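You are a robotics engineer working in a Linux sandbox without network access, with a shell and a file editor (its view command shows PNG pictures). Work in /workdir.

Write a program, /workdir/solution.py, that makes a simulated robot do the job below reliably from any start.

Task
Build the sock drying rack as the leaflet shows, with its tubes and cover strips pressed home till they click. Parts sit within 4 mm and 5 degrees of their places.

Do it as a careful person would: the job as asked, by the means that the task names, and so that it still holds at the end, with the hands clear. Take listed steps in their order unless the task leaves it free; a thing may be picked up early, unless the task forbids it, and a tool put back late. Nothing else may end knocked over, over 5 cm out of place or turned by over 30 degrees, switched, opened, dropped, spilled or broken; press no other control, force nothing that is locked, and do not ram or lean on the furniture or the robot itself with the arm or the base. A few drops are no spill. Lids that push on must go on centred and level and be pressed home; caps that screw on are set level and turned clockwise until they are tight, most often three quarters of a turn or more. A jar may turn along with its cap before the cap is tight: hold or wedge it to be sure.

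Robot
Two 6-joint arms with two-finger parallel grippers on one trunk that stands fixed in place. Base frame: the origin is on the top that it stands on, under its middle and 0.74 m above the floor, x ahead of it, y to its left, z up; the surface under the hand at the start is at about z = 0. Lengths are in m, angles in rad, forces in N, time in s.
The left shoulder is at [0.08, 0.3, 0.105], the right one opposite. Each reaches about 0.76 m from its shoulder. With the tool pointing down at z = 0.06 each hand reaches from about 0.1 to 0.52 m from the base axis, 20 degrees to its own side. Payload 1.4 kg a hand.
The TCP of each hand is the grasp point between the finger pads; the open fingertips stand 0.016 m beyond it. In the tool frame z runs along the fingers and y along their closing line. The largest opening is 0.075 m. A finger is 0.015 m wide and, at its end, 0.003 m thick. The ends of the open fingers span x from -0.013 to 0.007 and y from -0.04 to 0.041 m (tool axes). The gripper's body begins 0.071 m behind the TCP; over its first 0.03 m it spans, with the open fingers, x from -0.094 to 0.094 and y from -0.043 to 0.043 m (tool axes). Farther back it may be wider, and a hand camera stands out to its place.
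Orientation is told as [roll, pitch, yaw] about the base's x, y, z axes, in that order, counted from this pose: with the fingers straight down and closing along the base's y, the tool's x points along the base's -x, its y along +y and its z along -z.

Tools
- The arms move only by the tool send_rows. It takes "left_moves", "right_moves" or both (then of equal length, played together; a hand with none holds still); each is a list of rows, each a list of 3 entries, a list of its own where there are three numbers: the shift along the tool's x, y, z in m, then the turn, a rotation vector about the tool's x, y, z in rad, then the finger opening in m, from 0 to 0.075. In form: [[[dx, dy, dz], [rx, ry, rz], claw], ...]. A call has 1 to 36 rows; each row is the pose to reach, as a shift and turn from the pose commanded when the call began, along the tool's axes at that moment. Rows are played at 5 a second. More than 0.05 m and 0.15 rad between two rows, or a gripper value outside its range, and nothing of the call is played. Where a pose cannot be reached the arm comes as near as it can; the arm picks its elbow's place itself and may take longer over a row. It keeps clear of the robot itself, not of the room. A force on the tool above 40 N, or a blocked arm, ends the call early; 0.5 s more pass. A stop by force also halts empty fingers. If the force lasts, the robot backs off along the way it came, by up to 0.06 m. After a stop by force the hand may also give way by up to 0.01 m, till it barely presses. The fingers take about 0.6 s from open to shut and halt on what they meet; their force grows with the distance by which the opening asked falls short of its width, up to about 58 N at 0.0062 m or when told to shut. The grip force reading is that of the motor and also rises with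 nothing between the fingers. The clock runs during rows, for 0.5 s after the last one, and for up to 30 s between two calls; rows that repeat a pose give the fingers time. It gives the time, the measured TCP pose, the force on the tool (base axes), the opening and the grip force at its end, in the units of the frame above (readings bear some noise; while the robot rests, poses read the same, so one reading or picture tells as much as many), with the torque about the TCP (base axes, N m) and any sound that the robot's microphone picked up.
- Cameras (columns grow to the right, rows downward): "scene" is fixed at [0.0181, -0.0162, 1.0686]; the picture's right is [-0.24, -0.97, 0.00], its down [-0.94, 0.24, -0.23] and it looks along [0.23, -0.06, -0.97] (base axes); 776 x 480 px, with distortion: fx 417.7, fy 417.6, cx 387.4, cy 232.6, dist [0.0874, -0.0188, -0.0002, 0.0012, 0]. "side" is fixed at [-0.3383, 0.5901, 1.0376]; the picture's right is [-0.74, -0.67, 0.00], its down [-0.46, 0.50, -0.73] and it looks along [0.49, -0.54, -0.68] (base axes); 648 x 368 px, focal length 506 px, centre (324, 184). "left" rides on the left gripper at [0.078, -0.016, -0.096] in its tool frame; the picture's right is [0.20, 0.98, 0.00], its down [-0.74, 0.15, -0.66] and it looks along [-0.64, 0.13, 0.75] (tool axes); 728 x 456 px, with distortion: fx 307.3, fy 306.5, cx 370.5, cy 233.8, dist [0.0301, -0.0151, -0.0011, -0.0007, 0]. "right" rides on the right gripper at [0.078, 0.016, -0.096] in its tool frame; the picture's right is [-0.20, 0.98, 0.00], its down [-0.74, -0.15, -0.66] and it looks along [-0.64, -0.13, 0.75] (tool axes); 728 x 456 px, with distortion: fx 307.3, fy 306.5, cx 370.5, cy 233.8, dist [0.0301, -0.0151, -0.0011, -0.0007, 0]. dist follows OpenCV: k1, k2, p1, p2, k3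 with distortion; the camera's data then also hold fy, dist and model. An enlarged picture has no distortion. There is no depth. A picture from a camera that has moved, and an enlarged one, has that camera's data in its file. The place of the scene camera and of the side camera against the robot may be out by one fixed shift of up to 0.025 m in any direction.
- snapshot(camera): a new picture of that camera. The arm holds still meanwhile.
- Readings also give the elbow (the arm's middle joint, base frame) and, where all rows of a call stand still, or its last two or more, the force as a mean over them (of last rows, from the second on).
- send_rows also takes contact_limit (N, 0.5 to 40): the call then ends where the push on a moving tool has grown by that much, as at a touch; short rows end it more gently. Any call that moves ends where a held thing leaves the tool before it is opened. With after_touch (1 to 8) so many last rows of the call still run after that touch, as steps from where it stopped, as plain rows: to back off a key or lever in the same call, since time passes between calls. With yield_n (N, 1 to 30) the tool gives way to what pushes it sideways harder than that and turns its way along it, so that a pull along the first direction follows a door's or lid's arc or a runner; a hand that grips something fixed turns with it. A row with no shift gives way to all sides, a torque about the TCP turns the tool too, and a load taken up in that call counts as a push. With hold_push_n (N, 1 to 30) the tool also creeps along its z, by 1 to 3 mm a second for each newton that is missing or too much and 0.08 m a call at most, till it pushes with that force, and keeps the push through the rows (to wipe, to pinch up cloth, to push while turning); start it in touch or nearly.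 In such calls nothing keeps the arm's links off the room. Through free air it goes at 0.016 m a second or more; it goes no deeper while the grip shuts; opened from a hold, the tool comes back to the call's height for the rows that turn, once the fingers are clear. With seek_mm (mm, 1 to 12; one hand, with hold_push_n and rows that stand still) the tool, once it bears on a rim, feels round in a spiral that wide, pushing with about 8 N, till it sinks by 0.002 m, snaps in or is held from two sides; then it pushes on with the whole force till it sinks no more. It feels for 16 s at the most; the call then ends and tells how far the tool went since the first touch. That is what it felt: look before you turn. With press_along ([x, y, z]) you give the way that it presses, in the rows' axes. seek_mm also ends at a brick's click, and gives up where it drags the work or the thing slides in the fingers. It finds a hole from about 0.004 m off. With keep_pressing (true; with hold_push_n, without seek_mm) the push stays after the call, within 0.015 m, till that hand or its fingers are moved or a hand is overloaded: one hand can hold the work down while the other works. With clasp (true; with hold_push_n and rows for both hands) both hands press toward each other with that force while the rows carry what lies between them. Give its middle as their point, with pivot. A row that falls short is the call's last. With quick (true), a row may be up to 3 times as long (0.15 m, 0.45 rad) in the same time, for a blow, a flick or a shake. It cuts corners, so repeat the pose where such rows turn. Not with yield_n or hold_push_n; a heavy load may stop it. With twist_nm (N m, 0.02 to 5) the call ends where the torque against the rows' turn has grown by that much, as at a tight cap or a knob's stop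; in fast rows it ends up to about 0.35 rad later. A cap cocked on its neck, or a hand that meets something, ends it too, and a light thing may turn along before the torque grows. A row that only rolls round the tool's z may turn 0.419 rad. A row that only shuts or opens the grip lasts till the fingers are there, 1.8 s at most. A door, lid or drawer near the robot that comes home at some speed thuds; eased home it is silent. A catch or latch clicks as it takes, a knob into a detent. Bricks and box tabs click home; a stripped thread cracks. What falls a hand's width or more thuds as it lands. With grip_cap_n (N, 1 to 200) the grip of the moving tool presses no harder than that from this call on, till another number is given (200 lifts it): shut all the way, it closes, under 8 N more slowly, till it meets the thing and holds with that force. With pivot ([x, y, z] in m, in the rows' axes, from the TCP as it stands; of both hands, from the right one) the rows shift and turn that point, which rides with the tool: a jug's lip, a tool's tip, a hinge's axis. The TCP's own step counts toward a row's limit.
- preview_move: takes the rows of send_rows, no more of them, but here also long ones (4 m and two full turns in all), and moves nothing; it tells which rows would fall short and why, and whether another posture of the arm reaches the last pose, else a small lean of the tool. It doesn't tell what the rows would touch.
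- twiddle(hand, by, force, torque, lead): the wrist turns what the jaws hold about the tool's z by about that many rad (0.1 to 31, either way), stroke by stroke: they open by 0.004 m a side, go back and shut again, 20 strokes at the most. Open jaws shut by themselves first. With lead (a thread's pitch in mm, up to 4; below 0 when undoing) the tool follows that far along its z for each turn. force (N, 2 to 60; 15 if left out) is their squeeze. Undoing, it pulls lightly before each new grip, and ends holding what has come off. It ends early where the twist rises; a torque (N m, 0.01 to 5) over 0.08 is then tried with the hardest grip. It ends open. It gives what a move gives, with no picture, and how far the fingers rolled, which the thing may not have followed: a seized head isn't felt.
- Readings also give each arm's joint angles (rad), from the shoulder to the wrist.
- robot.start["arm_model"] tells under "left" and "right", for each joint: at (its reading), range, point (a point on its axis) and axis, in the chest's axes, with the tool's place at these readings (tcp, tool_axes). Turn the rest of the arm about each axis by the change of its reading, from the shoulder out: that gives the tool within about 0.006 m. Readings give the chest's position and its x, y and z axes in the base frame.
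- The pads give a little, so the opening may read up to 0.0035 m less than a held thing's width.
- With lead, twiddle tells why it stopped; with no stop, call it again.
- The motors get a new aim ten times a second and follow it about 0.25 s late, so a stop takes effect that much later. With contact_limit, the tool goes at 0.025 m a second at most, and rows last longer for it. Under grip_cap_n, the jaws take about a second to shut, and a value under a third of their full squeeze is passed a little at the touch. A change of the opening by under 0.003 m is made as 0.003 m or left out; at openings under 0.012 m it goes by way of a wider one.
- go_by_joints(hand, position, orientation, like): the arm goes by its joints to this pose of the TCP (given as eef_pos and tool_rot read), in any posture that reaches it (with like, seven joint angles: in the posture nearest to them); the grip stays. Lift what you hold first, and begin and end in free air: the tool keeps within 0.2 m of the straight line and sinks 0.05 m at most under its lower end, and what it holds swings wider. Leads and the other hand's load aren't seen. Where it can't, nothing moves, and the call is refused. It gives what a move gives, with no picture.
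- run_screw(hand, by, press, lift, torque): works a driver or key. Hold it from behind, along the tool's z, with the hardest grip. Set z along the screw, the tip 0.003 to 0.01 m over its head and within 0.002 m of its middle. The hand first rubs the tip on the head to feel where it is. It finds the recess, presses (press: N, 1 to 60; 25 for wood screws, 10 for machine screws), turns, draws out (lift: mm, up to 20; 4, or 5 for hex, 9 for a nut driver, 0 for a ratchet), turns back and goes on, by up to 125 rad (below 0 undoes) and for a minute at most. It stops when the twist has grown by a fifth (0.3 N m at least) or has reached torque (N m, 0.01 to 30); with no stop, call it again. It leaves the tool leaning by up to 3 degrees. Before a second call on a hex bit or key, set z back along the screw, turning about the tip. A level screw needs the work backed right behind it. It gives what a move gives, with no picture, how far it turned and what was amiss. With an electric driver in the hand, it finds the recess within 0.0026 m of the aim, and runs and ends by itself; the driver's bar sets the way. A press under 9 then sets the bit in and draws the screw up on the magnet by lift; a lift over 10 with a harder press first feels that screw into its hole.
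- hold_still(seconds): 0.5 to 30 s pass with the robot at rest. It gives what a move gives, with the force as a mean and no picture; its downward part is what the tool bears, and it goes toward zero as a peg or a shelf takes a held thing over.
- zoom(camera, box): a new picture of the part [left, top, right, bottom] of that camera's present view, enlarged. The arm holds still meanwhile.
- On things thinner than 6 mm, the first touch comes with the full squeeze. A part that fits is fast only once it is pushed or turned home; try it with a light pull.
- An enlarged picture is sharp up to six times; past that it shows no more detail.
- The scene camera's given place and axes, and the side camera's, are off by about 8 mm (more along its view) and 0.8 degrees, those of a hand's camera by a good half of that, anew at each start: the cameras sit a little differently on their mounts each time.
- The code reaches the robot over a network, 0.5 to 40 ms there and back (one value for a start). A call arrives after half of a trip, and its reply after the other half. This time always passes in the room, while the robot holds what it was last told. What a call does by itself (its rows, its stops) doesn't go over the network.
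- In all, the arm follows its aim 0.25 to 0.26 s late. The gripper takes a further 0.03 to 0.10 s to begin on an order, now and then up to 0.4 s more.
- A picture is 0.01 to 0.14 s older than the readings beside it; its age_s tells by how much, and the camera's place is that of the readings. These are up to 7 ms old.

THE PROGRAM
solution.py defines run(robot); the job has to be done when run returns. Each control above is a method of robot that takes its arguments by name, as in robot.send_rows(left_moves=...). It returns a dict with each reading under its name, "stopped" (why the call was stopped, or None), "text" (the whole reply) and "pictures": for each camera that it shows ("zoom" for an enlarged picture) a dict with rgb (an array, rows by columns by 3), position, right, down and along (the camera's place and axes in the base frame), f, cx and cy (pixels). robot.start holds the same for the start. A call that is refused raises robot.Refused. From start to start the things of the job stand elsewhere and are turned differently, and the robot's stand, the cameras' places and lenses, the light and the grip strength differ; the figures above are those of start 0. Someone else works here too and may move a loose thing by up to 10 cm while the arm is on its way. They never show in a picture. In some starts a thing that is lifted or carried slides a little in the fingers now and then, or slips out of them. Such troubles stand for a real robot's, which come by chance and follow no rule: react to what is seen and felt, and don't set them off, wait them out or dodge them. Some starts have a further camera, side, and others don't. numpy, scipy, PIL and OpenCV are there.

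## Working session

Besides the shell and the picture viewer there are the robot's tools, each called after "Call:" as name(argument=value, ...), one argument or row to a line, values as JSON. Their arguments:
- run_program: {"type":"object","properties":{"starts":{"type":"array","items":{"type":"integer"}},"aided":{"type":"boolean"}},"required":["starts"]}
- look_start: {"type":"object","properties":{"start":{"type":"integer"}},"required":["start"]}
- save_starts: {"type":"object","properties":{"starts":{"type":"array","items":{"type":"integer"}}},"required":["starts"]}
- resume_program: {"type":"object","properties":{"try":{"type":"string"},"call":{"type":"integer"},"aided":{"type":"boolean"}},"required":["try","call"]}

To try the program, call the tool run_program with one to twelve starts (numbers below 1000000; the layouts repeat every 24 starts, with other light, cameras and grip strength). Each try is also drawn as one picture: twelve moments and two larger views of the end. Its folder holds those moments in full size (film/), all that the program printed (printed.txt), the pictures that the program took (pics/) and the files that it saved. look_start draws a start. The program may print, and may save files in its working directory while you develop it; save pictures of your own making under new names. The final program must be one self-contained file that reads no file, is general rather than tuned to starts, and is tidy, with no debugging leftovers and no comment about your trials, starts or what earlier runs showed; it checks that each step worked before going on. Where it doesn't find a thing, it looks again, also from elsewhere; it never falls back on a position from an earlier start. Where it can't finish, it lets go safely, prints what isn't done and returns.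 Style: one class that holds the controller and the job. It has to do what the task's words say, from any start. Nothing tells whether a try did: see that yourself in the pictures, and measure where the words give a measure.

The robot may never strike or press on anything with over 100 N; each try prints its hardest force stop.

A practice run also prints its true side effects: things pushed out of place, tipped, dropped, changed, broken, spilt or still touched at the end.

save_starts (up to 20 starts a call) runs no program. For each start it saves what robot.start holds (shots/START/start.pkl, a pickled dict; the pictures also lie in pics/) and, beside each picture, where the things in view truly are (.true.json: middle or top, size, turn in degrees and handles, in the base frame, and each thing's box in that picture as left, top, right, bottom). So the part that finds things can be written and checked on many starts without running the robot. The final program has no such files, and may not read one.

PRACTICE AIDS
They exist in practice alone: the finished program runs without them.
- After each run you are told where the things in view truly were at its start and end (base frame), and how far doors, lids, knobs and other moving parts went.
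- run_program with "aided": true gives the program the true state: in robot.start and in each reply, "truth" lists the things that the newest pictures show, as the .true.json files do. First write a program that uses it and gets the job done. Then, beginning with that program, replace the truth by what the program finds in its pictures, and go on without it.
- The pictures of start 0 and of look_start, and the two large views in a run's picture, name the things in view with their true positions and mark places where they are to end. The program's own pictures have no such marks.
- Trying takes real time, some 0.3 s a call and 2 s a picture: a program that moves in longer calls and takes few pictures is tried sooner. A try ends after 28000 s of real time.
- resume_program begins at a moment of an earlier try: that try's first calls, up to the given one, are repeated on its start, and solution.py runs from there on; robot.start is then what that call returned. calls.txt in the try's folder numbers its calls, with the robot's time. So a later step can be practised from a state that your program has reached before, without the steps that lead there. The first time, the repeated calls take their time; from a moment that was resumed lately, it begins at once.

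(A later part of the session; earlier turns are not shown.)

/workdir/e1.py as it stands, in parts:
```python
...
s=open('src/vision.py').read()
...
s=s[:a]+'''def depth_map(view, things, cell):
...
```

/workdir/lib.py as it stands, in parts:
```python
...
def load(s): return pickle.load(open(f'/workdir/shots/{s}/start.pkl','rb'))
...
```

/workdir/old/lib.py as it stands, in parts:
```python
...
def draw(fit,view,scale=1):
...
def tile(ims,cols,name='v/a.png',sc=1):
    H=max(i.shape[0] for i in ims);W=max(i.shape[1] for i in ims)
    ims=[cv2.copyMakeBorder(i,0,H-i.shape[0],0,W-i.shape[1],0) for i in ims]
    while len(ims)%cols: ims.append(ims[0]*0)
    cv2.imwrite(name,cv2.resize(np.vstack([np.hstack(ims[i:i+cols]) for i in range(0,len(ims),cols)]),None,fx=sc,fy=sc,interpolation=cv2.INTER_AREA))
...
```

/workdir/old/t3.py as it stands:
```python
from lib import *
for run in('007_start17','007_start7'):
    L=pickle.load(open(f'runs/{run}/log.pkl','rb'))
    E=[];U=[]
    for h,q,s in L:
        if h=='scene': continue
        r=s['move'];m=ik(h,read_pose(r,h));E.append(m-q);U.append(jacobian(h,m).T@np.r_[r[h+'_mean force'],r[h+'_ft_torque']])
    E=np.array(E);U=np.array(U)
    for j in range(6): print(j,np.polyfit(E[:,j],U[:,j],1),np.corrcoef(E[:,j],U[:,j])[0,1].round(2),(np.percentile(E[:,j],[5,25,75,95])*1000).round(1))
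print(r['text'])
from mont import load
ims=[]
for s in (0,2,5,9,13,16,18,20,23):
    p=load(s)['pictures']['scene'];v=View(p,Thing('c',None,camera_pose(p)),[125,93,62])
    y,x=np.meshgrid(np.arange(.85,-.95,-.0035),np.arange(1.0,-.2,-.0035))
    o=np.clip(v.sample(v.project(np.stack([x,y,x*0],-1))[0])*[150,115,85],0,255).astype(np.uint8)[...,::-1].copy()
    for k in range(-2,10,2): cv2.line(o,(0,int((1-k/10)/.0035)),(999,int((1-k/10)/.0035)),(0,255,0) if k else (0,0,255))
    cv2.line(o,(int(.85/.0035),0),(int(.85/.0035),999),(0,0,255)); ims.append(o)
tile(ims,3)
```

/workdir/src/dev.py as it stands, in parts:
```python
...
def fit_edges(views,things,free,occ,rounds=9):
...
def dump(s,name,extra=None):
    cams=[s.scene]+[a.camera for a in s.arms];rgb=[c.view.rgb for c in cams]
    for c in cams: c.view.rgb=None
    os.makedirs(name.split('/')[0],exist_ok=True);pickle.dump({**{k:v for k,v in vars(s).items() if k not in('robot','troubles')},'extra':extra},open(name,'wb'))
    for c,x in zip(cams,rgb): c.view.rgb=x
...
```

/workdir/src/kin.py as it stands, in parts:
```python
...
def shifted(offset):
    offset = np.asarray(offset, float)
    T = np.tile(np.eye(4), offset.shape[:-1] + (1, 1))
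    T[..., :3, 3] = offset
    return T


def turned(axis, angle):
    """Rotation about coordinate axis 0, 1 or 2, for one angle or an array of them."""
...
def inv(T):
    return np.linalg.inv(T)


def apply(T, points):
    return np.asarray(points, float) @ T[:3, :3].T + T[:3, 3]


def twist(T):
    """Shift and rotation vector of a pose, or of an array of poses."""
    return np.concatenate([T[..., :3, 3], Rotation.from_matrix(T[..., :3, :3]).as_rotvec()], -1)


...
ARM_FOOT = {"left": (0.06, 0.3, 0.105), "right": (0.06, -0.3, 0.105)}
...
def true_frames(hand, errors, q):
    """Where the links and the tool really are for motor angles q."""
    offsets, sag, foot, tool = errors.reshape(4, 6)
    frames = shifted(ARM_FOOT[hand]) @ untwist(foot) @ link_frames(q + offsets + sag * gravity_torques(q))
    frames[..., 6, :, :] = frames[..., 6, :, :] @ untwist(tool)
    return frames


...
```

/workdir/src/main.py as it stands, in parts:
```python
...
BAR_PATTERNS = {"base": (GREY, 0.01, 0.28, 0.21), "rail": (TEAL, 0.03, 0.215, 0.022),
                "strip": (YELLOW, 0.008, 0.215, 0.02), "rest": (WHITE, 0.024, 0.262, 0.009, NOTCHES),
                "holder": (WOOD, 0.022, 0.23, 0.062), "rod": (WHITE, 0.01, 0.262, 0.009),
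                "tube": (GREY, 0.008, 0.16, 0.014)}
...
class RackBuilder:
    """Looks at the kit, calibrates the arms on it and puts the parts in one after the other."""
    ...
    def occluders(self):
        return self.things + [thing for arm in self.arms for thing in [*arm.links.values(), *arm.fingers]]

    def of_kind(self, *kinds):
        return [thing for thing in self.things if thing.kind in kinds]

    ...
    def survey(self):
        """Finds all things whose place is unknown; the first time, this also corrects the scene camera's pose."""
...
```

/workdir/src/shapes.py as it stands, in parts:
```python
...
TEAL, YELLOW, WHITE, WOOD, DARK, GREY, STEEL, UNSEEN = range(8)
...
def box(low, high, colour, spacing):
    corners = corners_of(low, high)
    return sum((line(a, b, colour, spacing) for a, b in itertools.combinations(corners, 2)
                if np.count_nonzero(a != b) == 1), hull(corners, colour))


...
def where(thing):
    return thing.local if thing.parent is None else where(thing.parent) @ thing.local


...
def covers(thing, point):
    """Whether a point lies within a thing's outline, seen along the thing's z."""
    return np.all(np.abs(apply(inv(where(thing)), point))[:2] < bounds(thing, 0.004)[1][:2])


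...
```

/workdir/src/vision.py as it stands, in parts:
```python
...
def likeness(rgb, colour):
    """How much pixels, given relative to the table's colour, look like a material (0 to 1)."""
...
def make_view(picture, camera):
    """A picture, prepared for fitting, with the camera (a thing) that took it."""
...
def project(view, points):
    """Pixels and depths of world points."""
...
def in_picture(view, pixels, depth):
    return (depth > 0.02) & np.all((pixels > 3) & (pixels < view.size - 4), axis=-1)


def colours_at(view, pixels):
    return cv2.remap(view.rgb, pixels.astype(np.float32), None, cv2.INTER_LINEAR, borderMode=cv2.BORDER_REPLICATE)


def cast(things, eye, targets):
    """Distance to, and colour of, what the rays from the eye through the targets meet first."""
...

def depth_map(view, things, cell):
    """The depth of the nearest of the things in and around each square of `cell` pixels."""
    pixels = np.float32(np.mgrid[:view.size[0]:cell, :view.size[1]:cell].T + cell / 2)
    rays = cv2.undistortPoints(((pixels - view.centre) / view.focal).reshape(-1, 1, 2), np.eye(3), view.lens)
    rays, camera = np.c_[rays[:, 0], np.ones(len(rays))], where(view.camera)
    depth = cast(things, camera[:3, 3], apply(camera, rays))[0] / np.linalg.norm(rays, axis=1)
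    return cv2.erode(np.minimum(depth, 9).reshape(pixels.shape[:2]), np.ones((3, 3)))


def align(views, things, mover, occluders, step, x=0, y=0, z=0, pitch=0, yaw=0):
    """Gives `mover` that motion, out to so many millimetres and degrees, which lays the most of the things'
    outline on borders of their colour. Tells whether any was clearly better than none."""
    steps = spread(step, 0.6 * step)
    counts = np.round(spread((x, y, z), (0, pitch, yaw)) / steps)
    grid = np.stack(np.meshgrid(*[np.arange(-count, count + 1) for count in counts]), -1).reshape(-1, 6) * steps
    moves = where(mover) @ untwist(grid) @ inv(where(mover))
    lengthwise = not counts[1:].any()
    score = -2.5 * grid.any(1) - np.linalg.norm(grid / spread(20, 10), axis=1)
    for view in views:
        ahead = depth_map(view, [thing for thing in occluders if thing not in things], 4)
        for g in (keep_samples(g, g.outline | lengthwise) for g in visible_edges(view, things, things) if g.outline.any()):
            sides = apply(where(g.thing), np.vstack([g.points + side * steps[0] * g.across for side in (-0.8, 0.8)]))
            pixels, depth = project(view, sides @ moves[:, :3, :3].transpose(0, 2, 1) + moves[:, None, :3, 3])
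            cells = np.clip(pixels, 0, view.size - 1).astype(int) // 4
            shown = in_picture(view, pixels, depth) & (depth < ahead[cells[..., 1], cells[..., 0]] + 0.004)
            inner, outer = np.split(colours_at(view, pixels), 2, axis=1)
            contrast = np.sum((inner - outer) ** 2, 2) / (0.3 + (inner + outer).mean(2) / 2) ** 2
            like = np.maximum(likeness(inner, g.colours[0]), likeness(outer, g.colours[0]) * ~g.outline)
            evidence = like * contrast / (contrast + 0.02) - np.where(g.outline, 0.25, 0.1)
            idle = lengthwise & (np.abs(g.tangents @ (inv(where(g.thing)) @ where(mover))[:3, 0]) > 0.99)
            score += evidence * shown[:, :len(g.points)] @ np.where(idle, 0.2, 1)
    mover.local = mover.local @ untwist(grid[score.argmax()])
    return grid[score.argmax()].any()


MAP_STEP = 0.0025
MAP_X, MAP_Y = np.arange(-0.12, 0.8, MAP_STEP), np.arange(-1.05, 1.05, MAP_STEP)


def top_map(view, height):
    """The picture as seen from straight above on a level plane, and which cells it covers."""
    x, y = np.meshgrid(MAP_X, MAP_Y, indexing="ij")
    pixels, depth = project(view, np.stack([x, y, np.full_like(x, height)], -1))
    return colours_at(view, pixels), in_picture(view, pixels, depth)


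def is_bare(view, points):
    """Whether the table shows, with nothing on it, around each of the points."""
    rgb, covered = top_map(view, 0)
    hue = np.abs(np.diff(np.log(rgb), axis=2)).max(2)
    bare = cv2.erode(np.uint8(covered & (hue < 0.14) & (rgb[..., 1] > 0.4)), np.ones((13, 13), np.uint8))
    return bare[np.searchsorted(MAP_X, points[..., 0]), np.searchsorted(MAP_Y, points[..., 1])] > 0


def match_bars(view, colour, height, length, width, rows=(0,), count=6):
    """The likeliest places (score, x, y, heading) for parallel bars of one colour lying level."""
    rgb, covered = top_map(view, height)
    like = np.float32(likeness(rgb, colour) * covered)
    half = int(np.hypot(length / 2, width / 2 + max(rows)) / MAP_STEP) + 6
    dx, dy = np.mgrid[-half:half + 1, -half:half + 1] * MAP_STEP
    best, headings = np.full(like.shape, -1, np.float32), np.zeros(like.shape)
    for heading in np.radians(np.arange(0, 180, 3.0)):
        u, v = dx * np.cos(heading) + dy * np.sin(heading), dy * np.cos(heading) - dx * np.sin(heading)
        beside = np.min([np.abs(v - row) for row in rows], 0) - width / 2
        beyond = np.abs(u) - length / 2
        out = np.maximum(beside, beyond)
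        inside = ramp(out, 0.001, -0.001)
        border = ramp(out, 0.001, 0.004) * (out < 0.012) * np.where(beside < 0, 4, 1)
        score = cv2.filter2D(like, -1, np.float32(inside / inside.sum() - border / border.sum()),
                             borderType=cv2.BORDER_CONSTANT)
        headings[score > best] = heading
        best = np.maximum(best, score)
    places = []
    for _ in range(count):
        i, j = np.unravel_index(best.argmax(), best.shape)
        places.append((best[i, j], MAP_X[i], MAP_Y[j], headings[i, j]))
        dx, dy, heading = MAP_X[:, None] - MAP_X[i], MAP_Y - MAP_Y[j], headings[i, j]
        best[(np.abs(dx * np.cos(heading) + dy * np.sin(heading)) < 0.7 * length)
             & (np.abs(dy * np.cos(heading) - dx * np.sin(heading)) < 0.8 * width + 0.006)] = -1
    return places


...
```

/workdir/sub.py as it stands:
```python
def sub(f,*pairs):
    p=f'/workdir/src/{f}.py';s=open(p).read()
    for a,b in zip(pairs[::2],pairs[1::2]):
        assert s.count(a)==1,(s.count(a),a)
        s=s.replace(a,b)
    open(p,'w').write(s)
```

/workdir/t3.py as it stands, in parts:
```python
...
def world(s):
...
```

Call:
save_starts(
  starts=[1000,1001,1002,1003,1004,1005,1006,1007,1008,1009,1010,1011,1012,1013,1014,1015,1016,1017,1018,1019],
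)

```text
shots/1000: start.pkl, pics/000_scene.true.json, pics/000_right.true.json, pics/000_left.true.json, pics/000_side.true.json
shots/1001: start.pkl, pics/000_scene.true.json, pics/000_right.true.json, pics/000_left.true.json, pics/000_side.true.json
shots/1002: start.pkl, pics/000_scene.true.json, pics/000_right.true.json, pics/000_left.true.json, pics/000_side.true.json
shots/1003: start.pkl, pics/000_scene.true.json, pics/000_right.true.json, pics/000_left.true.json, pics/000_side.true.json
shots/1004: start.pkl, pics/000_scene.true.json, pics/000_right.true.json, pics/000_left.true.json, pics/000_side.true.json
shots/1005: start.pkl, pics/000_scene.true.json, pics/000_right.true.json, pics/000_left.true.json, pics/000_side.true.json
shots/1006: start.pkl, pics/000_scene.true.json, pics/000_right.true.json, pics/000_left.true.json, pics/000_side.true.json
shots/1007: start.pkl, pics/000_scene.true.json, pics/000_right.true.json, pics/000_left.true.json, pics/000_side.true.json
shots/1008: start.pkl, pics/000_scene.true.json, pics/000_right.true.json, pics/000_left.true.json, pics/000_side.true.json
shots/1009: start.pkl, pics/000_scene.true.json, pics/000_right.true.json, pics/000_left.true.json, pics/000_side.true.json
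shots/1010: start.pkl, pics/000_scene.true.json, pics/000_right.true.json, pics/000_left.true.json, pics/000_side.true.json
shots/1011: start.pkl, pics/000_scene.true.json, pics/000_right.true.json, pics/000_left.true.json, pics/000_side.true.json
shots/1012: start.pkl, pics/000_scene.true.json, pics/000_right.true.json, pics/000_left.true.json, pics/000_side.true.json
shots/1013: start.pkl, pics/000_scene.true.json, pics/000_right.true.json, pics/000_left.true.json, pics/000_side.true.json
shots/1014: start.pkl, pics/000_scene.true.json, pics/000_right.true.json, pics/000_left.true.json, pics/000_side.true.json
shots/1015: start.pkl, pics/000_scene.true.json, pics/000_right.true.json, pics/000_left.true.json, pics/000_side.true.json
shots/1016: start.pkl, pics/000_scene.true.json, pics/000_right.true.json, pics/000_left.true.json, pics/000_side.true.json
shots/1017: start.pkl, pics/000_scene.true.json, pics/000_right.true.json, pics/000_left.true.json, pics/000_side.true.json
shots/1018: start.pkl, pics/000_scene.true.json, pics/000_right.true.json, pics/000_left.true.json, pics/000_side.true.json
shots/1019: start.pkl, pics/000_scene.true.json, pics/000_right.true.json, pics/000_left.true.json, pics/000_side.true.json
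```

Call:
save_starts(
  starts=[1020,1021,1022,1023,1024,1025,1026,1027,1028,1029,1030,1031,1032,1033,1034,1035,1036,1037,1038,1039],
)

```text
shots/1020: start.pkl, pics/000_scene.true.json, pics/000_right.true.json, pics/000_left.true.json, pics/000_side.true.json
shots/1021: start.pkl, pics/000_scene.true.json, pics/000_right.true.json, pics/000_left.true.json, pics/000_side.true.json
shots/1022: start.pkl, pics/000_scene.true.json, pics/000_right.true.json, pics/000_left.true.json, pics/000_side.true.json
shots/1023: start.pkl, pics/000_scene.true.json, pics/000_right.true.json, pics/000_left.true.json, pics/000_side.true.json
shots/1024: start.pkl, pics/000_scene.true.json, pics/000_right.true.json, pics/000_left.true.json, pics/000_side.true.json
shots/1025: start.pkl, pics/000_scene.true.json, pics/000_right.true.json, pics/000_left.true.json, pics/000_side.true.json
shots/1026: start.pkl, pics/000_scene.true.json, pics/000_right.true.json, pics/000_left.true.json, pics/000_side.true.json
shots/1027: start.pkl, pics/000_scene.true.json, pics/000_right.true.json, pics/000_left.true.json, pics/000_side.true.json
shots/1028: start.pkl, pics/000_scene.true.json, pics/000_right.true.json, pics/000_left.true.json, pics/000_side.true.json
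shots/1029: start.pkl, pics/000_scene.true.json, pics/000_right.true.json, pics/000_left.true.json, pics/000_side.true.json
shots/1030: start.pkl, pics/000_scene.true.json, pics/000_right.true.json, pics/000_left.true.json, pics/000_side.true.json
shots/1031: start.pkl, pics/000_scene.true.json, pics/000_right.true.json, pics/000_left.true.json, pics/000_side.true.json
shots/1032: start.pkl, pics/000_scene.true.json, pics/000_right.true.json, pics/000_left.true.json, pics/000_side.true.json
shots/1033: start.pkl, pics/000_scene.true.json, pics/000_right.true.json, pics/000_left.true.json, pics/000_side.true.json
shots/1034: start.pkl, pics/000_scene.true.json, pics/000_right.true.json, pics/000_left.true.json, pics/000_side.true.json
shots/1035: start.pkl, pics/000_scene.true.json, pics/000_right.true.json, pics/000_left.true.json, pics/000_side.true.json
shots/1036: start.pkl, pics/000_scene.true.json, pics/000_right.true.json, pics/000_left.true.json, pics/000_side.true.json
shots/1037: start.pkl, pics/000_scene.true.json, pics/000_right.true.json, pics/000_left.true.json, pics/000_side.true.json
shots/1038: start.pkl, pics/000_scene.true.json, pics/000_right.true.json, pics/000_left.true.json, pics/000_side.true.json
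shots/1039: start.pkl, pics/000_scene.true.json, pics/000_right.true.json, pics/000_left.true.json, pics/000_side.true.json
```

Call:
save_starts(
  starts=[1040,1041,1042,1043,1044,1045,1046,1047,96,98,99,100,102,104,106,108,109,115,117,118],
)

```text
shots/1040: start.pkl, pics/000_scene.true.json, pics/000_right.true.json, pics/000_left.true.json, pics/000_side.true.json
shots/1041: start.pkl, pics/000_scene.true.json, pics/000_right.true.json, pics/000_left.true.json, pics/000_side.true.json
shots/1042: start.pkl, pics/000_scene.true.json, pics/000_right.true.json, pics/000_left.true.json, pics/000_side.true.json
shots/1043: start.pkl, pics/000_scene.true.json, pics/000_right.true.json, pics/000_left.true.json, pics/000_side.true.json
shots/1044: start.pkl, pics/000_scene.true.json, pics/000_right.true.json, pics/000_left.true.json, pics/000_side.true.json
shots/1045: start.pkl, pics/000_scene.true.json, pics/000_right.true.json, pics/000_left.true.json, pics/000_side.true.json
shots/1046: start.pkl, pics/000_scene.true.json, pics/000_right.true.json, pics/000_left.true.json, pics/000_side.true.json
shots/1047: start.pkl, pics/000_scene.true.json, pics/000_right.true.json, pics/000_left.true.json, pics/000_side.true.json
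shots/96: start.pkl, pics/000_scene.true.json, pics/000_right.true.json, pics/000_left.true.json, pics/000_side.true.json
shots/98: start.pkl, pics/000_scene.true.json, pics/000_right.true.json, pics/000_left.true.json, pics/000_side.true.json
shots/99: start.pkl, pics/000_scene.true.json, pics/000_right.true.json, pics/000_left.true.json, pics/000_side.true.json
shots/100: start.pkl, pics/000_scene.true.json, pics/000_right.true.json, pics/000_left.true.json, pics/000_side.true.json
shots/102: start.pkl, pics/000_scene.true.json, pics/000_right.true.json, pics/000_left.true.json, pics/000_side.true.json
shots/104: start.pkl, pics/000_scene.true.json, pics/000_right.true.json, pics/000_left.true.json, pics/000_side.true.json
shots/106: start.pkl, pics/000_scene.true.json, pics/000_right.true.json, pics/000_left.true.json, pics/000_side.true.json
shots/108: start.pkl, pics/000_scene.true.json, pics/000_right.true.json, pics/000_left.true.json, pics/000_side.true.json
shots/109: start.pkl, pics/000_scene.true.json, pics/000_right.true.json, pics/000_left.true.json, pics/000_side.true.json
shots/115: start.pkl, pics/000_scene.true.json, pics/000_right.true.json, pics/000_left.true.json, pics/000_side.true.json
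shots/117: start.pkl, pics/000_scene.true.json, pics/000_right.true.json, pics/000_left.true.json, pics/000_side.true.json
shots/118: start.pkl, pics/000_scene.true.json, pics/000_right.true.json, pics/000_left.true.json, pics/000_side.true.json
```

```bash
cd /workdir; cat lay.py; sed -n 1,22p t3.py; cat src/draw.py
```

```text
import json,glob,numpy as np,cv2,pickle
def things(s):
    out=[]
    for f in glob.glob(f'shots/{s}/pics/*.true.json'):
        for t in json.load(open(f))['things']:
            if not any(o['name']==t['name'] and o['centre']==t['centre'] for o in out): out.append(t)
    return out
if __name__=='__main__':
    ims=[]
    for s in range(24):
        try: T=things(s); d=pickle.load(open(f'shots/{s}/start.pkl','rb'))
        except Exception as e: print(e); continue
        S=230
        im=np.full((190,390,3),255,np.uint8)
        P=lambda x,y:(int(195-y*S),int(170-x*S))
        for y in (.3,-.3):
            cv2.circle(im,P(.06,y),8,(0,0,0),-1); cv2.circle(im,P(.06,y),int(.45*S),(200,200,200),1)
        for t in T:
            c=t['centre'];a=np.radians(t['yaw']);sz=t['size']
            u=np.array([np.cos(a),np.sin(a)]);v=np.array([-u[1],u[0]])
            pts=[P(*(np.array(c[:2])+i*u*sz[0]/2+j*v*sz[1]/2)) for i,j in((1,1),(1,-1),(-1,-1),(-1,1))]
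            col={'rack base':(90,90,90),'notched rail':(140,140,0),'cover strip':(0,180,230),'drying rod':(200,0,0),'upright tube':(0,0,255)}.get(t['name'],(200,200,200))
            cv2.fillPoly(im,[np.array(pts)],col)
        cv2.putText(im,str(s),(5,20),0,.6,(0,0,0),2); cv2.rectangle(im,(0,0),(389,189),(0,0,0))
        ims.append(im)
        b=[t for t in T if t['name']=='rack base'][0]
        from collections import Counter
        print(s,b['centre'],b['yaw'],b['size'],dict(Counter(t['name'] for t in T)), 'side' in d['pictures'])
    while len(ims)<24: ims.append(ims[-1]*0)
    cv2.imwrite('v/lay.png',np.vstack([np.hstack(ims[i:i+4]) for i in range(0,24,4)]))
from lib import *
from lay import things
def world(s):
    T=things(s);W=[make_thing(k,np.eye(4)) for k in("body","room")]
    of=lambda n:[t for t in T if t['name']==n]
    P=lambda t,z,a=0:shifted([*t['centre'][:2],z])@turned(2,np.radians(t['yaw']+a))
    base=make_thing('base',P(of('rack base')[0],0));W.append(base)
    for n,k,z,a in(('upright tube','tube',.005,0),('notched rail','rail',0,90),('drying rod','rod',.023,0),('cover strip','strip',0,90)):
        W+=[make_thing(k,P(t,z,a)) for t in of(n)]
    for n,k in(('upright tube','holder'),('drying rod','rest')):
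        W.append(make_thing(k,P(dict(centre=np.mean([t['centre'] for t in of(n)],0),yaw=of(n)[0]['yaw']),0)))
    p=load(s)['pictures']['scene'];cam=make_thing('scene',camera_pose(p));cam.table=table_colour(p)
    W.append(make_thing('leaflet',leaflet_pose(make_view(p,cam),base.local[:3,3])))
    return W,base
if __name__=='__main__':
  for s in map(int,sys.argv[1:]):
    W,base=world(s);d=load(s);arms=[make_arm(h,d) for h in('left','right')];seats=make_seats(base);t0=time.time()
    for a,k in zip(arms,(1,-1)):
        a.q=np.array([k*2.2,-.3,1.2,1.3,0,0]);a.tool.local=true_frames(a.hand,a.errors,a.q)[6]
    print(s,end='')
    for kind in seats:
        how=HANDLING[kind];parts=[t for t in W if t.kind==kind]

np.set_printoptions(precision=2,suppress=True,linewidth=170)
def draw(fit,view,scale=1):
    im=np.clip(view.rgb*np.array([150,115,85]),0,255).astype(np.uint8)[...,::-1].copy()
    im=cv2.resize(im,None,fx=scale,fy=scale)
    for e in fit.groups:
        if e.view is not view: continue
        for p,f,m,o,n in zip(e.pixels,e.found,e.miss,e.outline,e.noise):
            c=((0,255,0) if o else (255,255,0)) if f and abs(m)<3.5*n else ((0,0,255) if o else (255,0,255))
            if abs(p).max()<5000: cv2.circle(im,tuple((((p+.5)*scale-.5)*16).astype(int).tolist()),12,c,-1,cv2.LINE_AA,4)
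    return im
def tile(ims,cols,name='v/a.png',sc=1):
    H=max(i.shape[0] for i in ims);W=max(i.shape[1] for i in ims)
    ims=[cv2.copyMakeBorder(i,0,H-i.shape[0],0,W-i.shape[1],0) for i in ims]
    while len(ims)%cols: ims.append(ims[0]*0)
    cv2.imwrite(name,cv2.resize(np.vstack([np.hstack(ims[i:i+cols]) for i in range(0,len(ims),cols)]),None,fx=sc,fy=sc,interpolation=cv2.INTER_AREA))
```

```bash
cd /workdir && cat > t26.py <<'P'
# t26.py [S..] : offline survey on start pictures (pS = parked picture of run 020)
from lib import *
from t3 import world
from multiprocessing import Pool
import glob
class Fake:
    Refused=KeyError
    def __init__(r,s):
        r.start=load(s.lstrip('p'));r.p=dict(r.start['pictures']['scene']);r.n=0
        if s[0]=='p': r.p['rgb']=cv2.imread(sorted(glob.glob(f'runs/020_start{s[1:]}/pics/0*_scene.png'))[1])[...,::-1]
    def snapshot(r,camera): return dict(text='',pictures={camera:r.p})
    def zoom(r,camera,box):
        p=dict(r.p);h,w=p['rgb'].shape[:2];z=w/(box[2]-box[0]);r.n+=1
        K=np.array([[p['f'],0,p['cx']],[0,p.get('fy',p['f']),p['cy']],[0,0,1]]);d=np.array(p.pop('dist',[0]*5),float)
        p.update(f=p['f']*z,fy=p['f']*z,cx=(p['cx']-box[0])*z,cy=(p['cy']-box[1])*z)
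        m=cv2.initUndistortRectifyMap(K,d,None,np.array([[p['f'],0,p['cx']],[0,p['f'],p['cy']],[0,0,1]]),(w,h),cv2.CV_32FC1)
        return dict(text='',pictures={'zoom':dict(p,rgb=cv2.remap(np.ascontiguousarray(p['rgb']),*m,cv2.INTER_CUBIC))})
def test(s):
    t0=time.time();r=Fake(s);b=RackBuilder(r);b.park_both=lambda *a:0;globals()['PARKING_YAWS']=(2.3,)
    if s[0]=='p':
        for a in b.arms:
            a.q=np.array([2.3*np.sign(ARM_FOOT[a.hand][1]),.15,.95,1.4,0,0])
            for i,l in a.links.items(): l.local=true_frames(a.hand,a.errors,a.q)[i]
    b.survey();W,base=world(s.lstrip('p'));out=[]
    arms=[t for t in b.occluders() if t not in b.things];D=where(b.base)[:3,3]-where(base)[:3,3];eye=where(b.scene)[:3,3]
    for t in W:
        if t.kind in BAR_PATTERNS and t.kind not in('rod','tube'):
            pts=np.vstack([apply(where(x),x.shape.edges[:,:3]) for x in W if x is t or (t.kind,x.kind) in(('rest','rod'),('holder','tube'))])
            vis=np.mean(np.isinf(cast(arms,eye,pts)[0])&in_picture(b.scene.view,*project(b.scene.view,pts)))
            e=min([np.linalg.norm(where(x)[:3,3]-D-where(t)[:3,3]) for x in b.of_kind(t.kind)]+[9])
            if e>.012 and vis>.45: out.append(f'miss {t.kind} v{vis:.1f}')
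    for x in b.things:
        if x.parent is None and x.kind!='leaflet':
            e=min(np.linalg.norm(where(x)[:3,3]-D-where(t)[:3,3]) for t in W if t.kind==x.kind)
            if e>.012: out.append(f'WRONG {x.kind} {e*1000:.0f}')
    if len(sys.argv)>1:
        f=fit_edges([b.scene.view],b.things,[b.scene],b.occluders(),2);cv2.imwrite(f'v/s{s}.png',draw(f,b.scene.view))
    return s,out,r.n,time.time()-t0
if __name__=='__main__':
    S=sys.argv[1:] or sorted(os.listdir('shots'),key=int)+['p'+d.split('start')[1] for d in glob.glob('runs/020_*')]
    R=Pool(2).map(test,S,1)
    print('; '.join(f'{s}: {", ".join(o)}' for s,o,n,t in R if o));print('bad',sum(bool(o) for s,o,n,t in R),'of',len(R),'zooms',np.mean([r[2] for r in R]),'t',np.mean([r[3] for r in R]))
    if len(sys.argv)>1: tile([cv2.imread(f'v/s{s}.png') for s in S],2,sc=.8)
P
time python3 t26.py
```

```text
Still running in the background as job /tmp/bash_jobs.1000/28ecf3a6898a (pid 8736).
```

```bash
cd /workdir; J=/tmp/bash_jobs.1000/28ecf3a6898a; ls $J; cat $J/rc $J/stdout $J/stderr 2>/dev/null; ps aux | grep t26 | head -5 | cut -c1-150
```

```text
pid
rc
stderr
stdout
waiter
0
0: miss base v1.0, miss rail v1.0, miss rail v1.0, miss strip v0.6, miss strip v1.0, miss holder v1.0, miss rest v1.0, WRONG rail 429, WRONG rail 392, WRONG strip 431, WRONG rest 427, WRONG holder 430; 1: miss strip v1.0, miss strip v1.0; 2: miss rail v0.6, miss strip v1.0, miss strip v0.6, miss rest v0.5; 3: miss strip v0.5; 4: miss base v1.0, miss rail v1.0, miss rail v1.0, miss strip v1.0, miss strip v1.0, miss holder v0.9, WRONG rail 293, WRONG rail 242, WRONG rest 302, WRONG holder 293; 5: miss base v1.0, miss rail v1.0, miss rail v1.0, miss strip v0.5, miss holder v1.0, miss rest v1.0, WRONG rail 402, WRONG rail 722, WRONG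 rest 723, WRONG holder 722; 7: miss base v1.0, miss rail v0.8, miss rail v1.0, miss strip v1.0, miss strip v1.0, miss holder v1.0, miss rest v0.6, WRONG rail 586, WRONG rail 397, WRONG strip 313, WRONG strip 586, WRONG rest 589, WRONG holder 587; 8: miss strip v1.0, miss strip v1.0; 9: miss strip v1.0; 10: miss base v0.5, miss rail v1.0, miss rail v1.0, miss strip v1.0, miss strip v1.0, miss holder v1.0, miss rest v1.0, WRONG rail 460, WRONG rail 409, WRONG rest 454; 11: miss strip v1.0, miss strip v1.0; 12: miss base v0.5, miss rail v1.0, miss rail v1.0, miss strip v1.0, miss strip v1.0, miss holder v1.0, miss rest v0.7, WRONG rail 668, WRONG rail 711, WRONG strip 587, WRONG strip 710, WRONG rest 715, WRONG holder 712; 13: miss strip v1.0; 14: miss base v0.5, miss rail v1.0, miss rail v1.0, miss strip v1.0, miss strip v1.0, miss holder v1.0, miss rest v1.0, WRONG rail 168, WRONG rail 196, WRONG rest 197, WRONG holder 197; 15: miss base v0.5, miss rail v1.0, miss rail v1.0, miss strip v1.0, miss strip v1.0, miss holder v1.0, miss rest v1.0, WRONG rail 60, WRONG rest 347; 16: miss base v1.0, miss rail v1.0, miss rail v1.0, miss strip v1.0, miss strip v1.0, miss holder v1.0, miss rest v0.5, WRONG rail 287, WRONG rail 312, WRONG strip 315, WRONG rest 318; 17: miss rest v0.5; 18: miss strip v0.8, miss strip v0.6; 19: miss base v1.0, miss rail v1.0, miss rail v1.0, miss strip v1.0, miss strip v0.6, miss holder v1.0, miss rest v1.0, WRONG rail 300, WRONG rail 360, WRONG rest 364, WRONG holder 361; 20: miss base v1.0, miss rail v0.5, miss strip v0.6, miss strip v0.5, miss holder v0.5, miss rest v0.5, WRONG rail 461, WRONG rail 596, WRONG rest 586; 21: miss strip v1.0, miss strip v1.0, miss holder v1.0; 23: miss holder v1.0; 96: miss base v1.0, miss rail v1.0, miss rail v1.0, miss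 strip v0.5, miss strip v1.0, miss holder v1.0, miss rest v1.0, WRONG rail 406, WRONG rail 373, WRONG strip 404, WRONG rest 389, WRONG holder 408; 98: miss rail v0.6, miss strip v1.0, miss strip v1.0, miss holder v0.5; 99: miss strip v0.8; 100: miss base v1.0, miss rail v1.0, miss rail v1.0, miss strip v1.0, miss strip v1.0, miss holder v0.8, WRONG rail 614, WRONG rail 633, WRONG rest 630, WRONG holder 635; 102: miss rail v0.7, miss strip v1.0, miss strip v0.9, miss holder v1.0; 106: miss base v0.5, miss rail v1.0, miss rail v1.0, miss strip v1.0, miss strip v1.0, miss holder v1.0, miss rest v1.0, WRONG rail 468, WRONG rail 416, WRONG rest 471, WRONG holder 467; 108: miss base v1.0, miss rail v1.0, miss rail v1.0, miss strip v1.0, miss strip v1.0, miss holder v1.0, miss rest v1.0, WRONG rail 621, WRONG rail 660, WRONG strip 547, WRONG rest 658, WRONG holder 660; 109: miss rail v1.0, miss strip v1.0, miss strip v1.0, miss holder v1.0, WRONG holder 61; 115: miss strip v0.6, miss holder v1.0; 117: miss base v0.8, miss rail v1.0, miss rail v1.0, miss strip v1.0, miss strip v1.0, miss holder v1.0, miss rest v0.8, WRONG rail 448, WRONG rail 290, WRONG rest 445; 1000: miss base v1.0, miss rail v1.0, miss rail v1.0, miss strip v1.0, miss strip v1.0, miss holder v1.0, miss rest v0.5, WRONG rail 689, WRONG rail 677, WRONG strip 687, WRONG rest 696; 1001: miss strip v1.0, miss holder v1.0; 1002: miss base v0.8, miss rail v1.0, miss rail v0.5, miss strip v0.9, miss strip v0.8, miss holder v1.0, miss rest v1.0, WRONG rail 365, WRONG rest 419, WRONG holder 426; 1003: miss base v1.0, miss rail v0.8, miss rail v1.0, miss holder v1.0, miss rest v1.0, WRONG rail 345, WRONG rail 289, WRONG rest 348, WRONG holder 345; 1004: miss rail v0.8, miss holder v0.7, miss rest v0.6; 1005: miss strip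 v1.0, miss strip v1.0; 1006: miss base v1.0, miss rail v1.0, miss rail v1.0, miss strip v1.0, miss strip v0.5, miss holder v1.0, miss rest v0.9, WRONG rail 357, WRONG rail 265, WRONG strip 358, WRONG strip 220, WRONG rest 365, WRONG holder 357; 1007: miss rail v1.0, miss strip v0.6, miss holder v1.0; 1008: miss base v1.0, miss rail v1.0, miss rail v1.0, miss strip v0.5, miss strip v1.0, miss holder v1.0, miss rest v1.0, WRONG rail 432, WRONG rail 396, WRONG strip 434, WRONG rest 433, WRONG holder 431; 1009: miss base v0.7, miss rail v1.0, miss rail v1.0, miss strip v1.0, miss strip v1.0, miss holder v1.0, miss rest v0.9, WRONG rail 273, WRONG rail 212, WRONG rest 278; 1010: miss strip v0.6; 1011: miss strip v1.0, miss holder v1.0, WRONG holder 62; 1012: miss base v1.0, miss rail v0.9, miss rail v1.0, miss strip v1.0, miss strip v0.9, miss holder v0.7, miss rest v0.6, WRONG rail 539, WRONG rail 556, WRONG strip 554, WRONG rest 559, WRONG holder 556; 1013: miss strip v0.7; 1014: miss strip v0.7, miss strip v0.8; 1015: miss base v1.0, miss rail v0.7, miss rail v1.0, miss strip v1.0, miss strip v1.0, miss holder v1.0, miss rest v0.6, WRONG rail 397, WRONG rail 519, WRONG strip 448, WRONG strip 520, WRONG rest 513, WRONG holder 520; 1017: miss strip v1.0; 1018: miss base v0.5, miss rail v1.0, miss rail v1.0, miss strip v1.0, miss strip v1.0, miss holder v1.0, miss rest v0.8, WRONG rail 575, WRONG rail 685, WRONG strip 687, WRONG strip 678, WRONG rest 688, WRONG holder 684; 1019: miss base v0.5, miss rail v1.0, miss rail v1.0, miss strip v1.0, miss strip v1.0, miss holder v1.0, miss rest v1.0, WRONG rail 181, WRONG rail 76, WRONG strip 177, WRONG rest 185, WRONG holder 244; 1020: miss base v0.9, miss rail v1.0, miss rail v1.0, miss strip v1.0, miss strip v1.0, miss holder v1.0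, miss rest v1.0, WRONG rail 622, WRONG rail 661, WRONG strip 546, WRONG strip 661, WRONG rest 661, WRONG holder 662; 1021: miss strip v1.0; 1022: miss base v0.5, miss rail v1.0, miss rail v1.0, miss strip v1.0, miss strip v1.0, miss holder v1.0, miss rest v0.8, WRONG rail 197, WRONG rail 168, WRONG rest 194, WRONG holder 197; 1023: miss strip v1.0; 1024: miss strip v1.0; 1025: miss strip v1.0, miss holder v1.0; 1026: miss strip v0.8, miss strip v0.5; 1027: miss rail v1.0, miss rail v1.0, miss strip v0.5; 1028: miss strip v0.5; 1029: miss base v0.8, miss rail v1.0, miss rail v1.0, miss strip v1.0, miss strip v1.0, miss holder v1.0, miss rest v0.9, WRONG rail 620, WRONG rail 596, WRONG rest 620, WRONG holder 620; 1030: miss base v1.0, miss rail v1.0, miss rail v1.0, miss strip v1.0, miss strip v0.7, miss holder v1.0, miss rest v0.9, WRONG rail 260, WRONG rail 354, WRONG strip 355, WRONG strip 251, WRONG rest 354, WRONG holder 353; 1031: miss strip v0.7, miss holder v1.0; 1032: miss strip v1.0; 1033: miss strip v1.0, miss strip v1.0, miss holder v1.0; 1034: miss strip v0.5; 1035: miss strip v1.0, miss strip v1.0; 1036: miss holder v0.8; 1039: miss strip v1.0, miss strip v1.0; 1041: miss strip v0.8, miss strip v1.0; 1042: miss base v0.5, miss rail v1.0, miss rail v1.0, miss strip v1.0, miss strip v1.0, miss holder v1.0, miss rest v0.9, WRONG rail 405, WRONG rail 238, WRONG rest 403; 1043: miss base v0.5, miss rail v1.0, miss rail v1.0, miss strip v1.0, miss strip v1.0, miss holder v1.0, miss rest v1.0, WRONG rail 534, WRONG rail 720, WRONG strip 687, WRONG rest 718; 1044: miss base v0.7, miss rail v1.0, miss rail v1.0, miss strip v1.0, miss strip v1.0, miss holder v1.0, miss rest v1.0, WRONG rail 769, WRONG rail 775, WRONG rest 777, WRONG holder 772; 1045: miss base v1.0, miss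 rail v1.0, miss rail v1.0, miss strip v1.0, miss strip v1.0, miss holder v1.0, miss rest v0.9, WRONG rail 316, WRONG rail 376, WRONG strip 188, WRONG rest 371, WRONG holder 375; 1046: miss strip v1.0, miss strip v1.0; 1047: miss base v0.5, miss rail v1.0, miss rail v1.0, miss strip v1.0, miss strip v1.0, miss holder v1.0, miss rest v1.0, WRONG rail 734, WRONG rail 841, WRONG strip 827, WRONG rest 840, WRONG holder 839; p99: miss strip v1.0; p98: miss strip v1.0, miss strip v1.0, miss holder v1.0; p108: miss base v1.0, miss rail v1.0, miss rail v1.0, miss strip v1.0, miss strip v0.5, miss holder v1.0, miss rest v1.0, WRONG rail 211, WRONG rail 282, WRONG strip 281, WRONG strip 167, WRONG rest 281, WRONG holder 282; p115: miss strip v0.6, miss holder v1.0; p102: miss strip v1.0, miss strip v1.0, miss holder v1.0; p106: miss base v0.8, miss rail v1.0, miss rail v1.0, miss strip v1.0, miss strip v1.0, miss holder v1.0, miss rest v1.0, WRONG rail 399, WRONG rail 462, WRONG rest 463, WRONG holder 461; p109: miss rail v1.0, miss strip v1.0, miss strip v1.0, miss holder v1.0, WRONG holder 61; p100: miss base v1.0, miss rail v1.0, miss rail v1.0, miss strip v1.0, miss strip v1.0, miss holder v1.0, miss rest v1.0, WRONG rail 263, WRONG rail 318, WRONG rest 326, WRONG holder 318; p118: miss strip v1.0; p117: miss base v1.0, miss rail v1.0, miss rail v1.0, miss strip v1.0, miss strip v1.0, miss holder v1.0, miss rest v1.0, WRONG rail 422, WRONG rail 272, WRONG rest 420; p96: miss base v1.0, miss rail v1.0, miss rail v1.0, miss strip v0.6, miss strip v1.0, miss holder v1.0, miss rest v1.0, WRONG rail 294, WRONG rail 333, WRONG rest 350, WRONG holder 332
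bad 87 of 96 zooms 24.84375 t 15.917063136895498

real	12m49.002s
user	23m46.430s
sys	1m1.408s
agent     8889  0.0  0.0   4320  2664 ?        S    22:22   0:00 grep t26
```

```bash
cd /workdir; PYTHONPATH=. python3 - <<'P'
from sub import sub
sub('vision','''def top_map(view, height):
    """The picture as seen from straight above on a level plane, and which cells it covers."""
    x, y = np.meshgrid(MAP_X, MAP_Y, indexing="ij")
    pixels, depth = project(view, np.stack([x, y, np.full_like(x, height)], -1))
    return colours_at(view, pixels), in_picture(view, pixels, depth)


def is_bare(view, points):
    """Whether the table shows, with nothing on it, around each of the points."""
    rgb, covered = top_map(view, 0)
    hue = np.abs(np.diff(np.log(rgb), axis=2)).max(2)
    bare = cv2.erode(np.uint8(covered & (hue < 0.14) & (rgb[..., 1] > 0.4)), np.ones((13, 13), np.uint8))
''','''def top_map(view, height, screens=()):
    """The picture as seen from straight above on a level plane, and which cells it shows past the screens."""
    x, y = np.meshgrid(MAP_X, MAP_Y, indexing="ij")
    pixels, depth = project(view, np.stack([x, y, np.full_like(x, height)], -1))
    return colours_at(view, pixels), in_picture(view, pixels, depth) & (depths_at(view, screens)(pixels) > depth + 0.1)


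def table_like(rgb):
    return (np.abs(np.diff(np.log(rgb), axis=2)).max(2) < 0.14) & (rgb[..., 1] > 0.4)


def is_bare(view, points):
    """Whether the table shows, with nothing on it, around each of the points."""
    rgb, covered = top_map(view, 0)
    bare = cv2.erode(np.uint8(covered & table_like(rgb)), np.ones((13, 13), np.uint8))
''','''def depth_map(view, things, cell):
    """The depth of the nearest of the things in and around each square of `cell` pixels."""
''','''def depths_at(view, things, cell=4):
    """A function that gives the depth of the nearest of the things at and around any pixels."""
''','''    return cv2.erode(np.minimum(depth, 9).reshape(pixels.shape[:2]), np.ones((3, 3)))
''','''    depth = cv2.erode(np.minimum(depth, 9).reshape(pixels.shape[:2]), np.ones((3, 3))).T
    return lambda at: depth[tuple(np.moveaxis(np.clip(at, 0, view.size - 1).astype(int) // cell, -1, 0))]
''','''ahead = depth_map(view, [thing for thing in occluders if thing not in things], 4)''','''ahead = depths_at(view, [thing for thing in occluders if thing not in things])''',
'''            cells = np.clip(pixels, 0, view.size - 1).astype(int) // 4
            shown = in_picture(view, pixels, depth) & (depth < ahead[cells[..., 1], cells[..., 0]] + 0.004)
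''','''            shown = in_picture(view, pixels, depth) & (depth < ahead(pixels) + 0.004)
''','''def match_bars(view, colour, height, length, width, rows=(0,), count=6):
    """The likeliest places (score, x, y, heading) for parallel bars of one colour lying level."""
    rgb, covered = top_map(view, height)
    like = np.float32(likeness(rgb, colour) * covered)
''','''def match_bars(view, screens, colour, height, length, width, rows=(0,), count=6):
    """The likeliest places (score, x, y, heading) for parallel bars of one colour lying level."""
    rgb, covered = top_map(view, height, screens)
    wood = np.float32(covered & table_like(rgb))
    light = cv2.blur(wood * rgb[..., 1] + 0.02, (71, 71)) / cv2.blur(wood + 0.02, (71, 71))
    like = np.float32((likeness(rgb / light[..., None], colour) - NEUTRAL) * covered)
''','''MAP_STEP = 0.0025
''','''NEUTRAL = 0.3
MAP_STEP = 0.0025
''')
P
cat > t27.py <<'P'
# t27.py KIND [code] : rank and error of the true place among the coarse candidates
from lib import *
from t26 import Fake,glob,Pool
from t3 import world
import lib
kinds=sys.argv[1].split(',')
if len(sys.argv)>2: exec(sys.argv[2],vars(lib))
def setup(s):
    r=Fake(s);b=RackBuilder(r)
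    if s[0]=='p':
        for a in b.arms:
            a.q=np.array([2.3*np.sign(ARM_FOOT[a.hand][1]),.15,.95,1.4,0,0])
            for i,l in a.links.items(): l.local=true_frames(a.hand,a.errors,a.q)[i]
    f=f'exp/w{s}.pkl'
    if not os.path.exists(f):
        W,base=world(s.lstrip('p'));F=fit_edges([b.scene.view],[t for t in W if t.kind in('base','rail','strip')],[b.scene],W+b.occluders(),14);pickle.dump((W,b.scene.local),open(f,'wb'))
    W,b.scene.local=pickle.load(open(f,'rb'))
    return b,W
def test(s):
    b,W=setup(s);out=[];arms=b.occluders();eye=where(b.scene)[:3,3]
    for k in kinds:
        C=match_bars(b.scene.view,arms,*lib.BAR_PATTERNS[k])
        for t in[t for t in W if t.kind==k]:
            pts=np.vstack([apply(where(x),x.shape.edges[:,:3]) for x in W if x is t or (t.kind,x.kind)==('rest','rod')])
            vis=np.mean(np.isinf(cast(arms,eye,pts)[0])&in_picture(b.scene.view,*project(b.scene.view,pts)))
            E=np.array([twist(inv(where(t))@shifted((x,y,0))@turned(2,h))[[0,1,5]] for _,x,y,h in C]);E[:,2]=(E[:,2]+np.pi/2)%np.pi-np.pi/2
            i=np.argmin(np.hypot(E[:,0]/3,E[:,1]));out.append((k,s,vis,i,C[i][0],*np.abs(E[i])*(1e3,1e3,57.3)))
    return out
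S=sorted(os.listdir('shots'),key=int)+['p'+d.split('start')[1] for d in glob.glob('runs/020_*')]
if __name__=='__main__':
    R=sum(Pool(2).map(test,S,1),[])
    for k in kinds:
        r=[x for x in R if x[0]==k and x[2]>.6];A=np.array([x[2:] for x in r])
        print(k,len(A),'rank>0:',(A[:,1]>(k in('rail','strip'))).sum(),'score min/10%',np.percentile(A[:,2],[0,10]),'err50',np.median(A[:,3:],0).round(),'err95',np.percentile(A[:,3:],95,0).round())
        print('  worst',*[f'{x[1]}(v{x[2]:.1f} r{x[3]} s{x[4]:.2f} {x[5]:.0f},{x[6]:.0f},{x[7]:.0f})' for x in sorted(r,key=lambda x:-max(x[5]/35,x[6]/12,x[7]/15,.25/max(x[4],.01)))[:6]])
P
time timeout 550 python3 t27.py holder,base,rest,rail,strip
```

```text
holder 92 rank>0: 2 score min/10% [0.45 0.56] err50 [2. 4. 1.] err95 [11. 17.  7.]
  worst 98(v0.7 r1 s0.45 12,29,13) p98(v1.0 r0 s0.66 10,22,7) 1004(v0.9 r0 s0.69 17,20,4) 23(v1.0 r0 s0.63 11,18,6) 1036(v0.9 r0 s0.55 10,17,7) 1007(v1.0 r0 s0.66 1,16,3)
base 83 rank>0: 0 score min/10% [0.3  0.68] err50 [1. 1. 1.] err95 [2. 3. 2.]
  worst 1046(v0.7 r0 s0.30 2,0,1) 1023(v0.8 r0 s0.49 0,1,1) 108(v1.0 r0 s0.50 0,1,1) 1020(v0.9 r0 s0.51 0,1,1) 1044(v0.7 r0 s0.56 0,1,1) 1002(v0.8 r0 s0.57 2,3,1)
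rest 77 rank>0: 0 score min/10% [0.42 0.58] err50 [2. 0. 1.] err95 [9. 2. 1.]
  worst 1031(v0.7 r0 s0.42 0,0,0) p100(v1.0 r0 s0.43 1,0,0) 1007(v0.7 r0 s0.44 2,1,0) 23(v0.6 r0 s0.55 8,0,0) p98(v1.0 r0 s0.56 0,0,0) 8(v0.7 r0 s0.57 1,2,1)
rail 179 rank>0: 0 score min/10% [0.42 0.68] err50 [1. 1. 1.] err95 [5. 3. 2.]
  worst 1038(v0.6 r1 s0.50 79,4,7) p98(v1.0 r0 s0.69 34,0,2) 1028(v0.6 r1 s0.42 6,6,2) p115(v1.0 r1 s0.75 20,2,2) 1028(v1.0 r0 s0.64 0,6,1) 1015(v0.7 r1 s0.56 6,1,2)
strip 154 rank>0: 1 score min/10% [0.16 0.72] err50 [1. 1. 1.] err95 [5. 1. 2.]
  worst p118(v1.0 r4 s0.16 177,174,2) 20(v0.6 r0 s0.47 0,1,1) 1030(v0.7 r1 s0.54 4,1,1) 1007(v0.6 r1 s0.56 4,2,2) 1002(v0.8 r1 s0.56 1,2,1) 1011(v0.7 r1 s0.59 4,1,1)
real	2m58.654s
user	5m49.720s
sys	0m2.018s
```

```bash
cd /workdir && for p in "3,-0.55,-0.85" "3,-0.5,-1.2" "5,-0.6,-1.3"; do echo $p; python3 t27.py holder "
_l=likeness
def likeness(rgb,c):
    a,b,d=$p
    if c!=WOOD: return _l(rgb,c)
    log=np.log(np.maximum(rgb,1e-3));green=log[...,1]-log[...,0]
    return ramp(log[...,1]+a*green,b,d)*ramp(green,.05,-.03)*ramp(green,-.55,-.4)
"; done; python3 - <<'P'
import sys;sys.argv=['','strip']
from t27 import *
ims=[]
for s,c in(('p118',YELLOW),('p98',TEAL)):
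    b,W=setup(s);ims+=[b.robot.p['rgb'][...,::-1],cv2.cvtColor(np.uint8(255*likeness(make_view(b.robot.p,b.scene).rgb,c)),8)]
tile(ims,2,sc=.6)
P
```

```text
3,-0.55,-0.85
holder 92 rank>0: 2 score min/10% [0.22 0.44] err50 [2. 4. 1.] err95 [11. 16.  6.]
  worst 98(v0.7 r5 s0.22 26,22,70) 1004(v0.9 r0 s0.61 17,20,7) 23(v1.0 r0 s0.56 11,18,6) p98(v1.0 r0 s0.66 8,17,4) 1028(v0.7 r0 s0.45 7,16,1) 1031(v1.0 r0 s0.56 13,16,6)
3,-0.5,-1.2
holder 92 rank>0: 8 score min/10% [0.19 0.27] err50 [2. 4. 1.] err95 [11. 17.  9.]
  worst 19(v1.0 r2 s0.19 993,215,15) 98(v0.7 r0 s0.41 10,24,10) 1036(v0.9 r1 s0.33 12,22,10) 1004(v0.9 r0 s0.42 17,20,7) 23(v1.0 r0 s0.37 11,18,6) p98(v1.0 r0 s0.52 8,17,4)
5,-0.6,-1.3
holder 92 rank>0: 1 score min/10% [0.24 0.4 ] err50 [2. 4. 1.] err95 [11. 16.  8.]
  worst 98(v0.7 r0 s0.49 10,24,10) 1036(v0.9 r0 s0.42 12,22,10) 1004(v0.9 r0 s0.50 17,20,7) 23(v1.0 r0 s0.42 11,18,6) p98(v1.0 r0 s0.61 8,17,4) 1028(v0.7 r0 s0.40 7,16,1)
```

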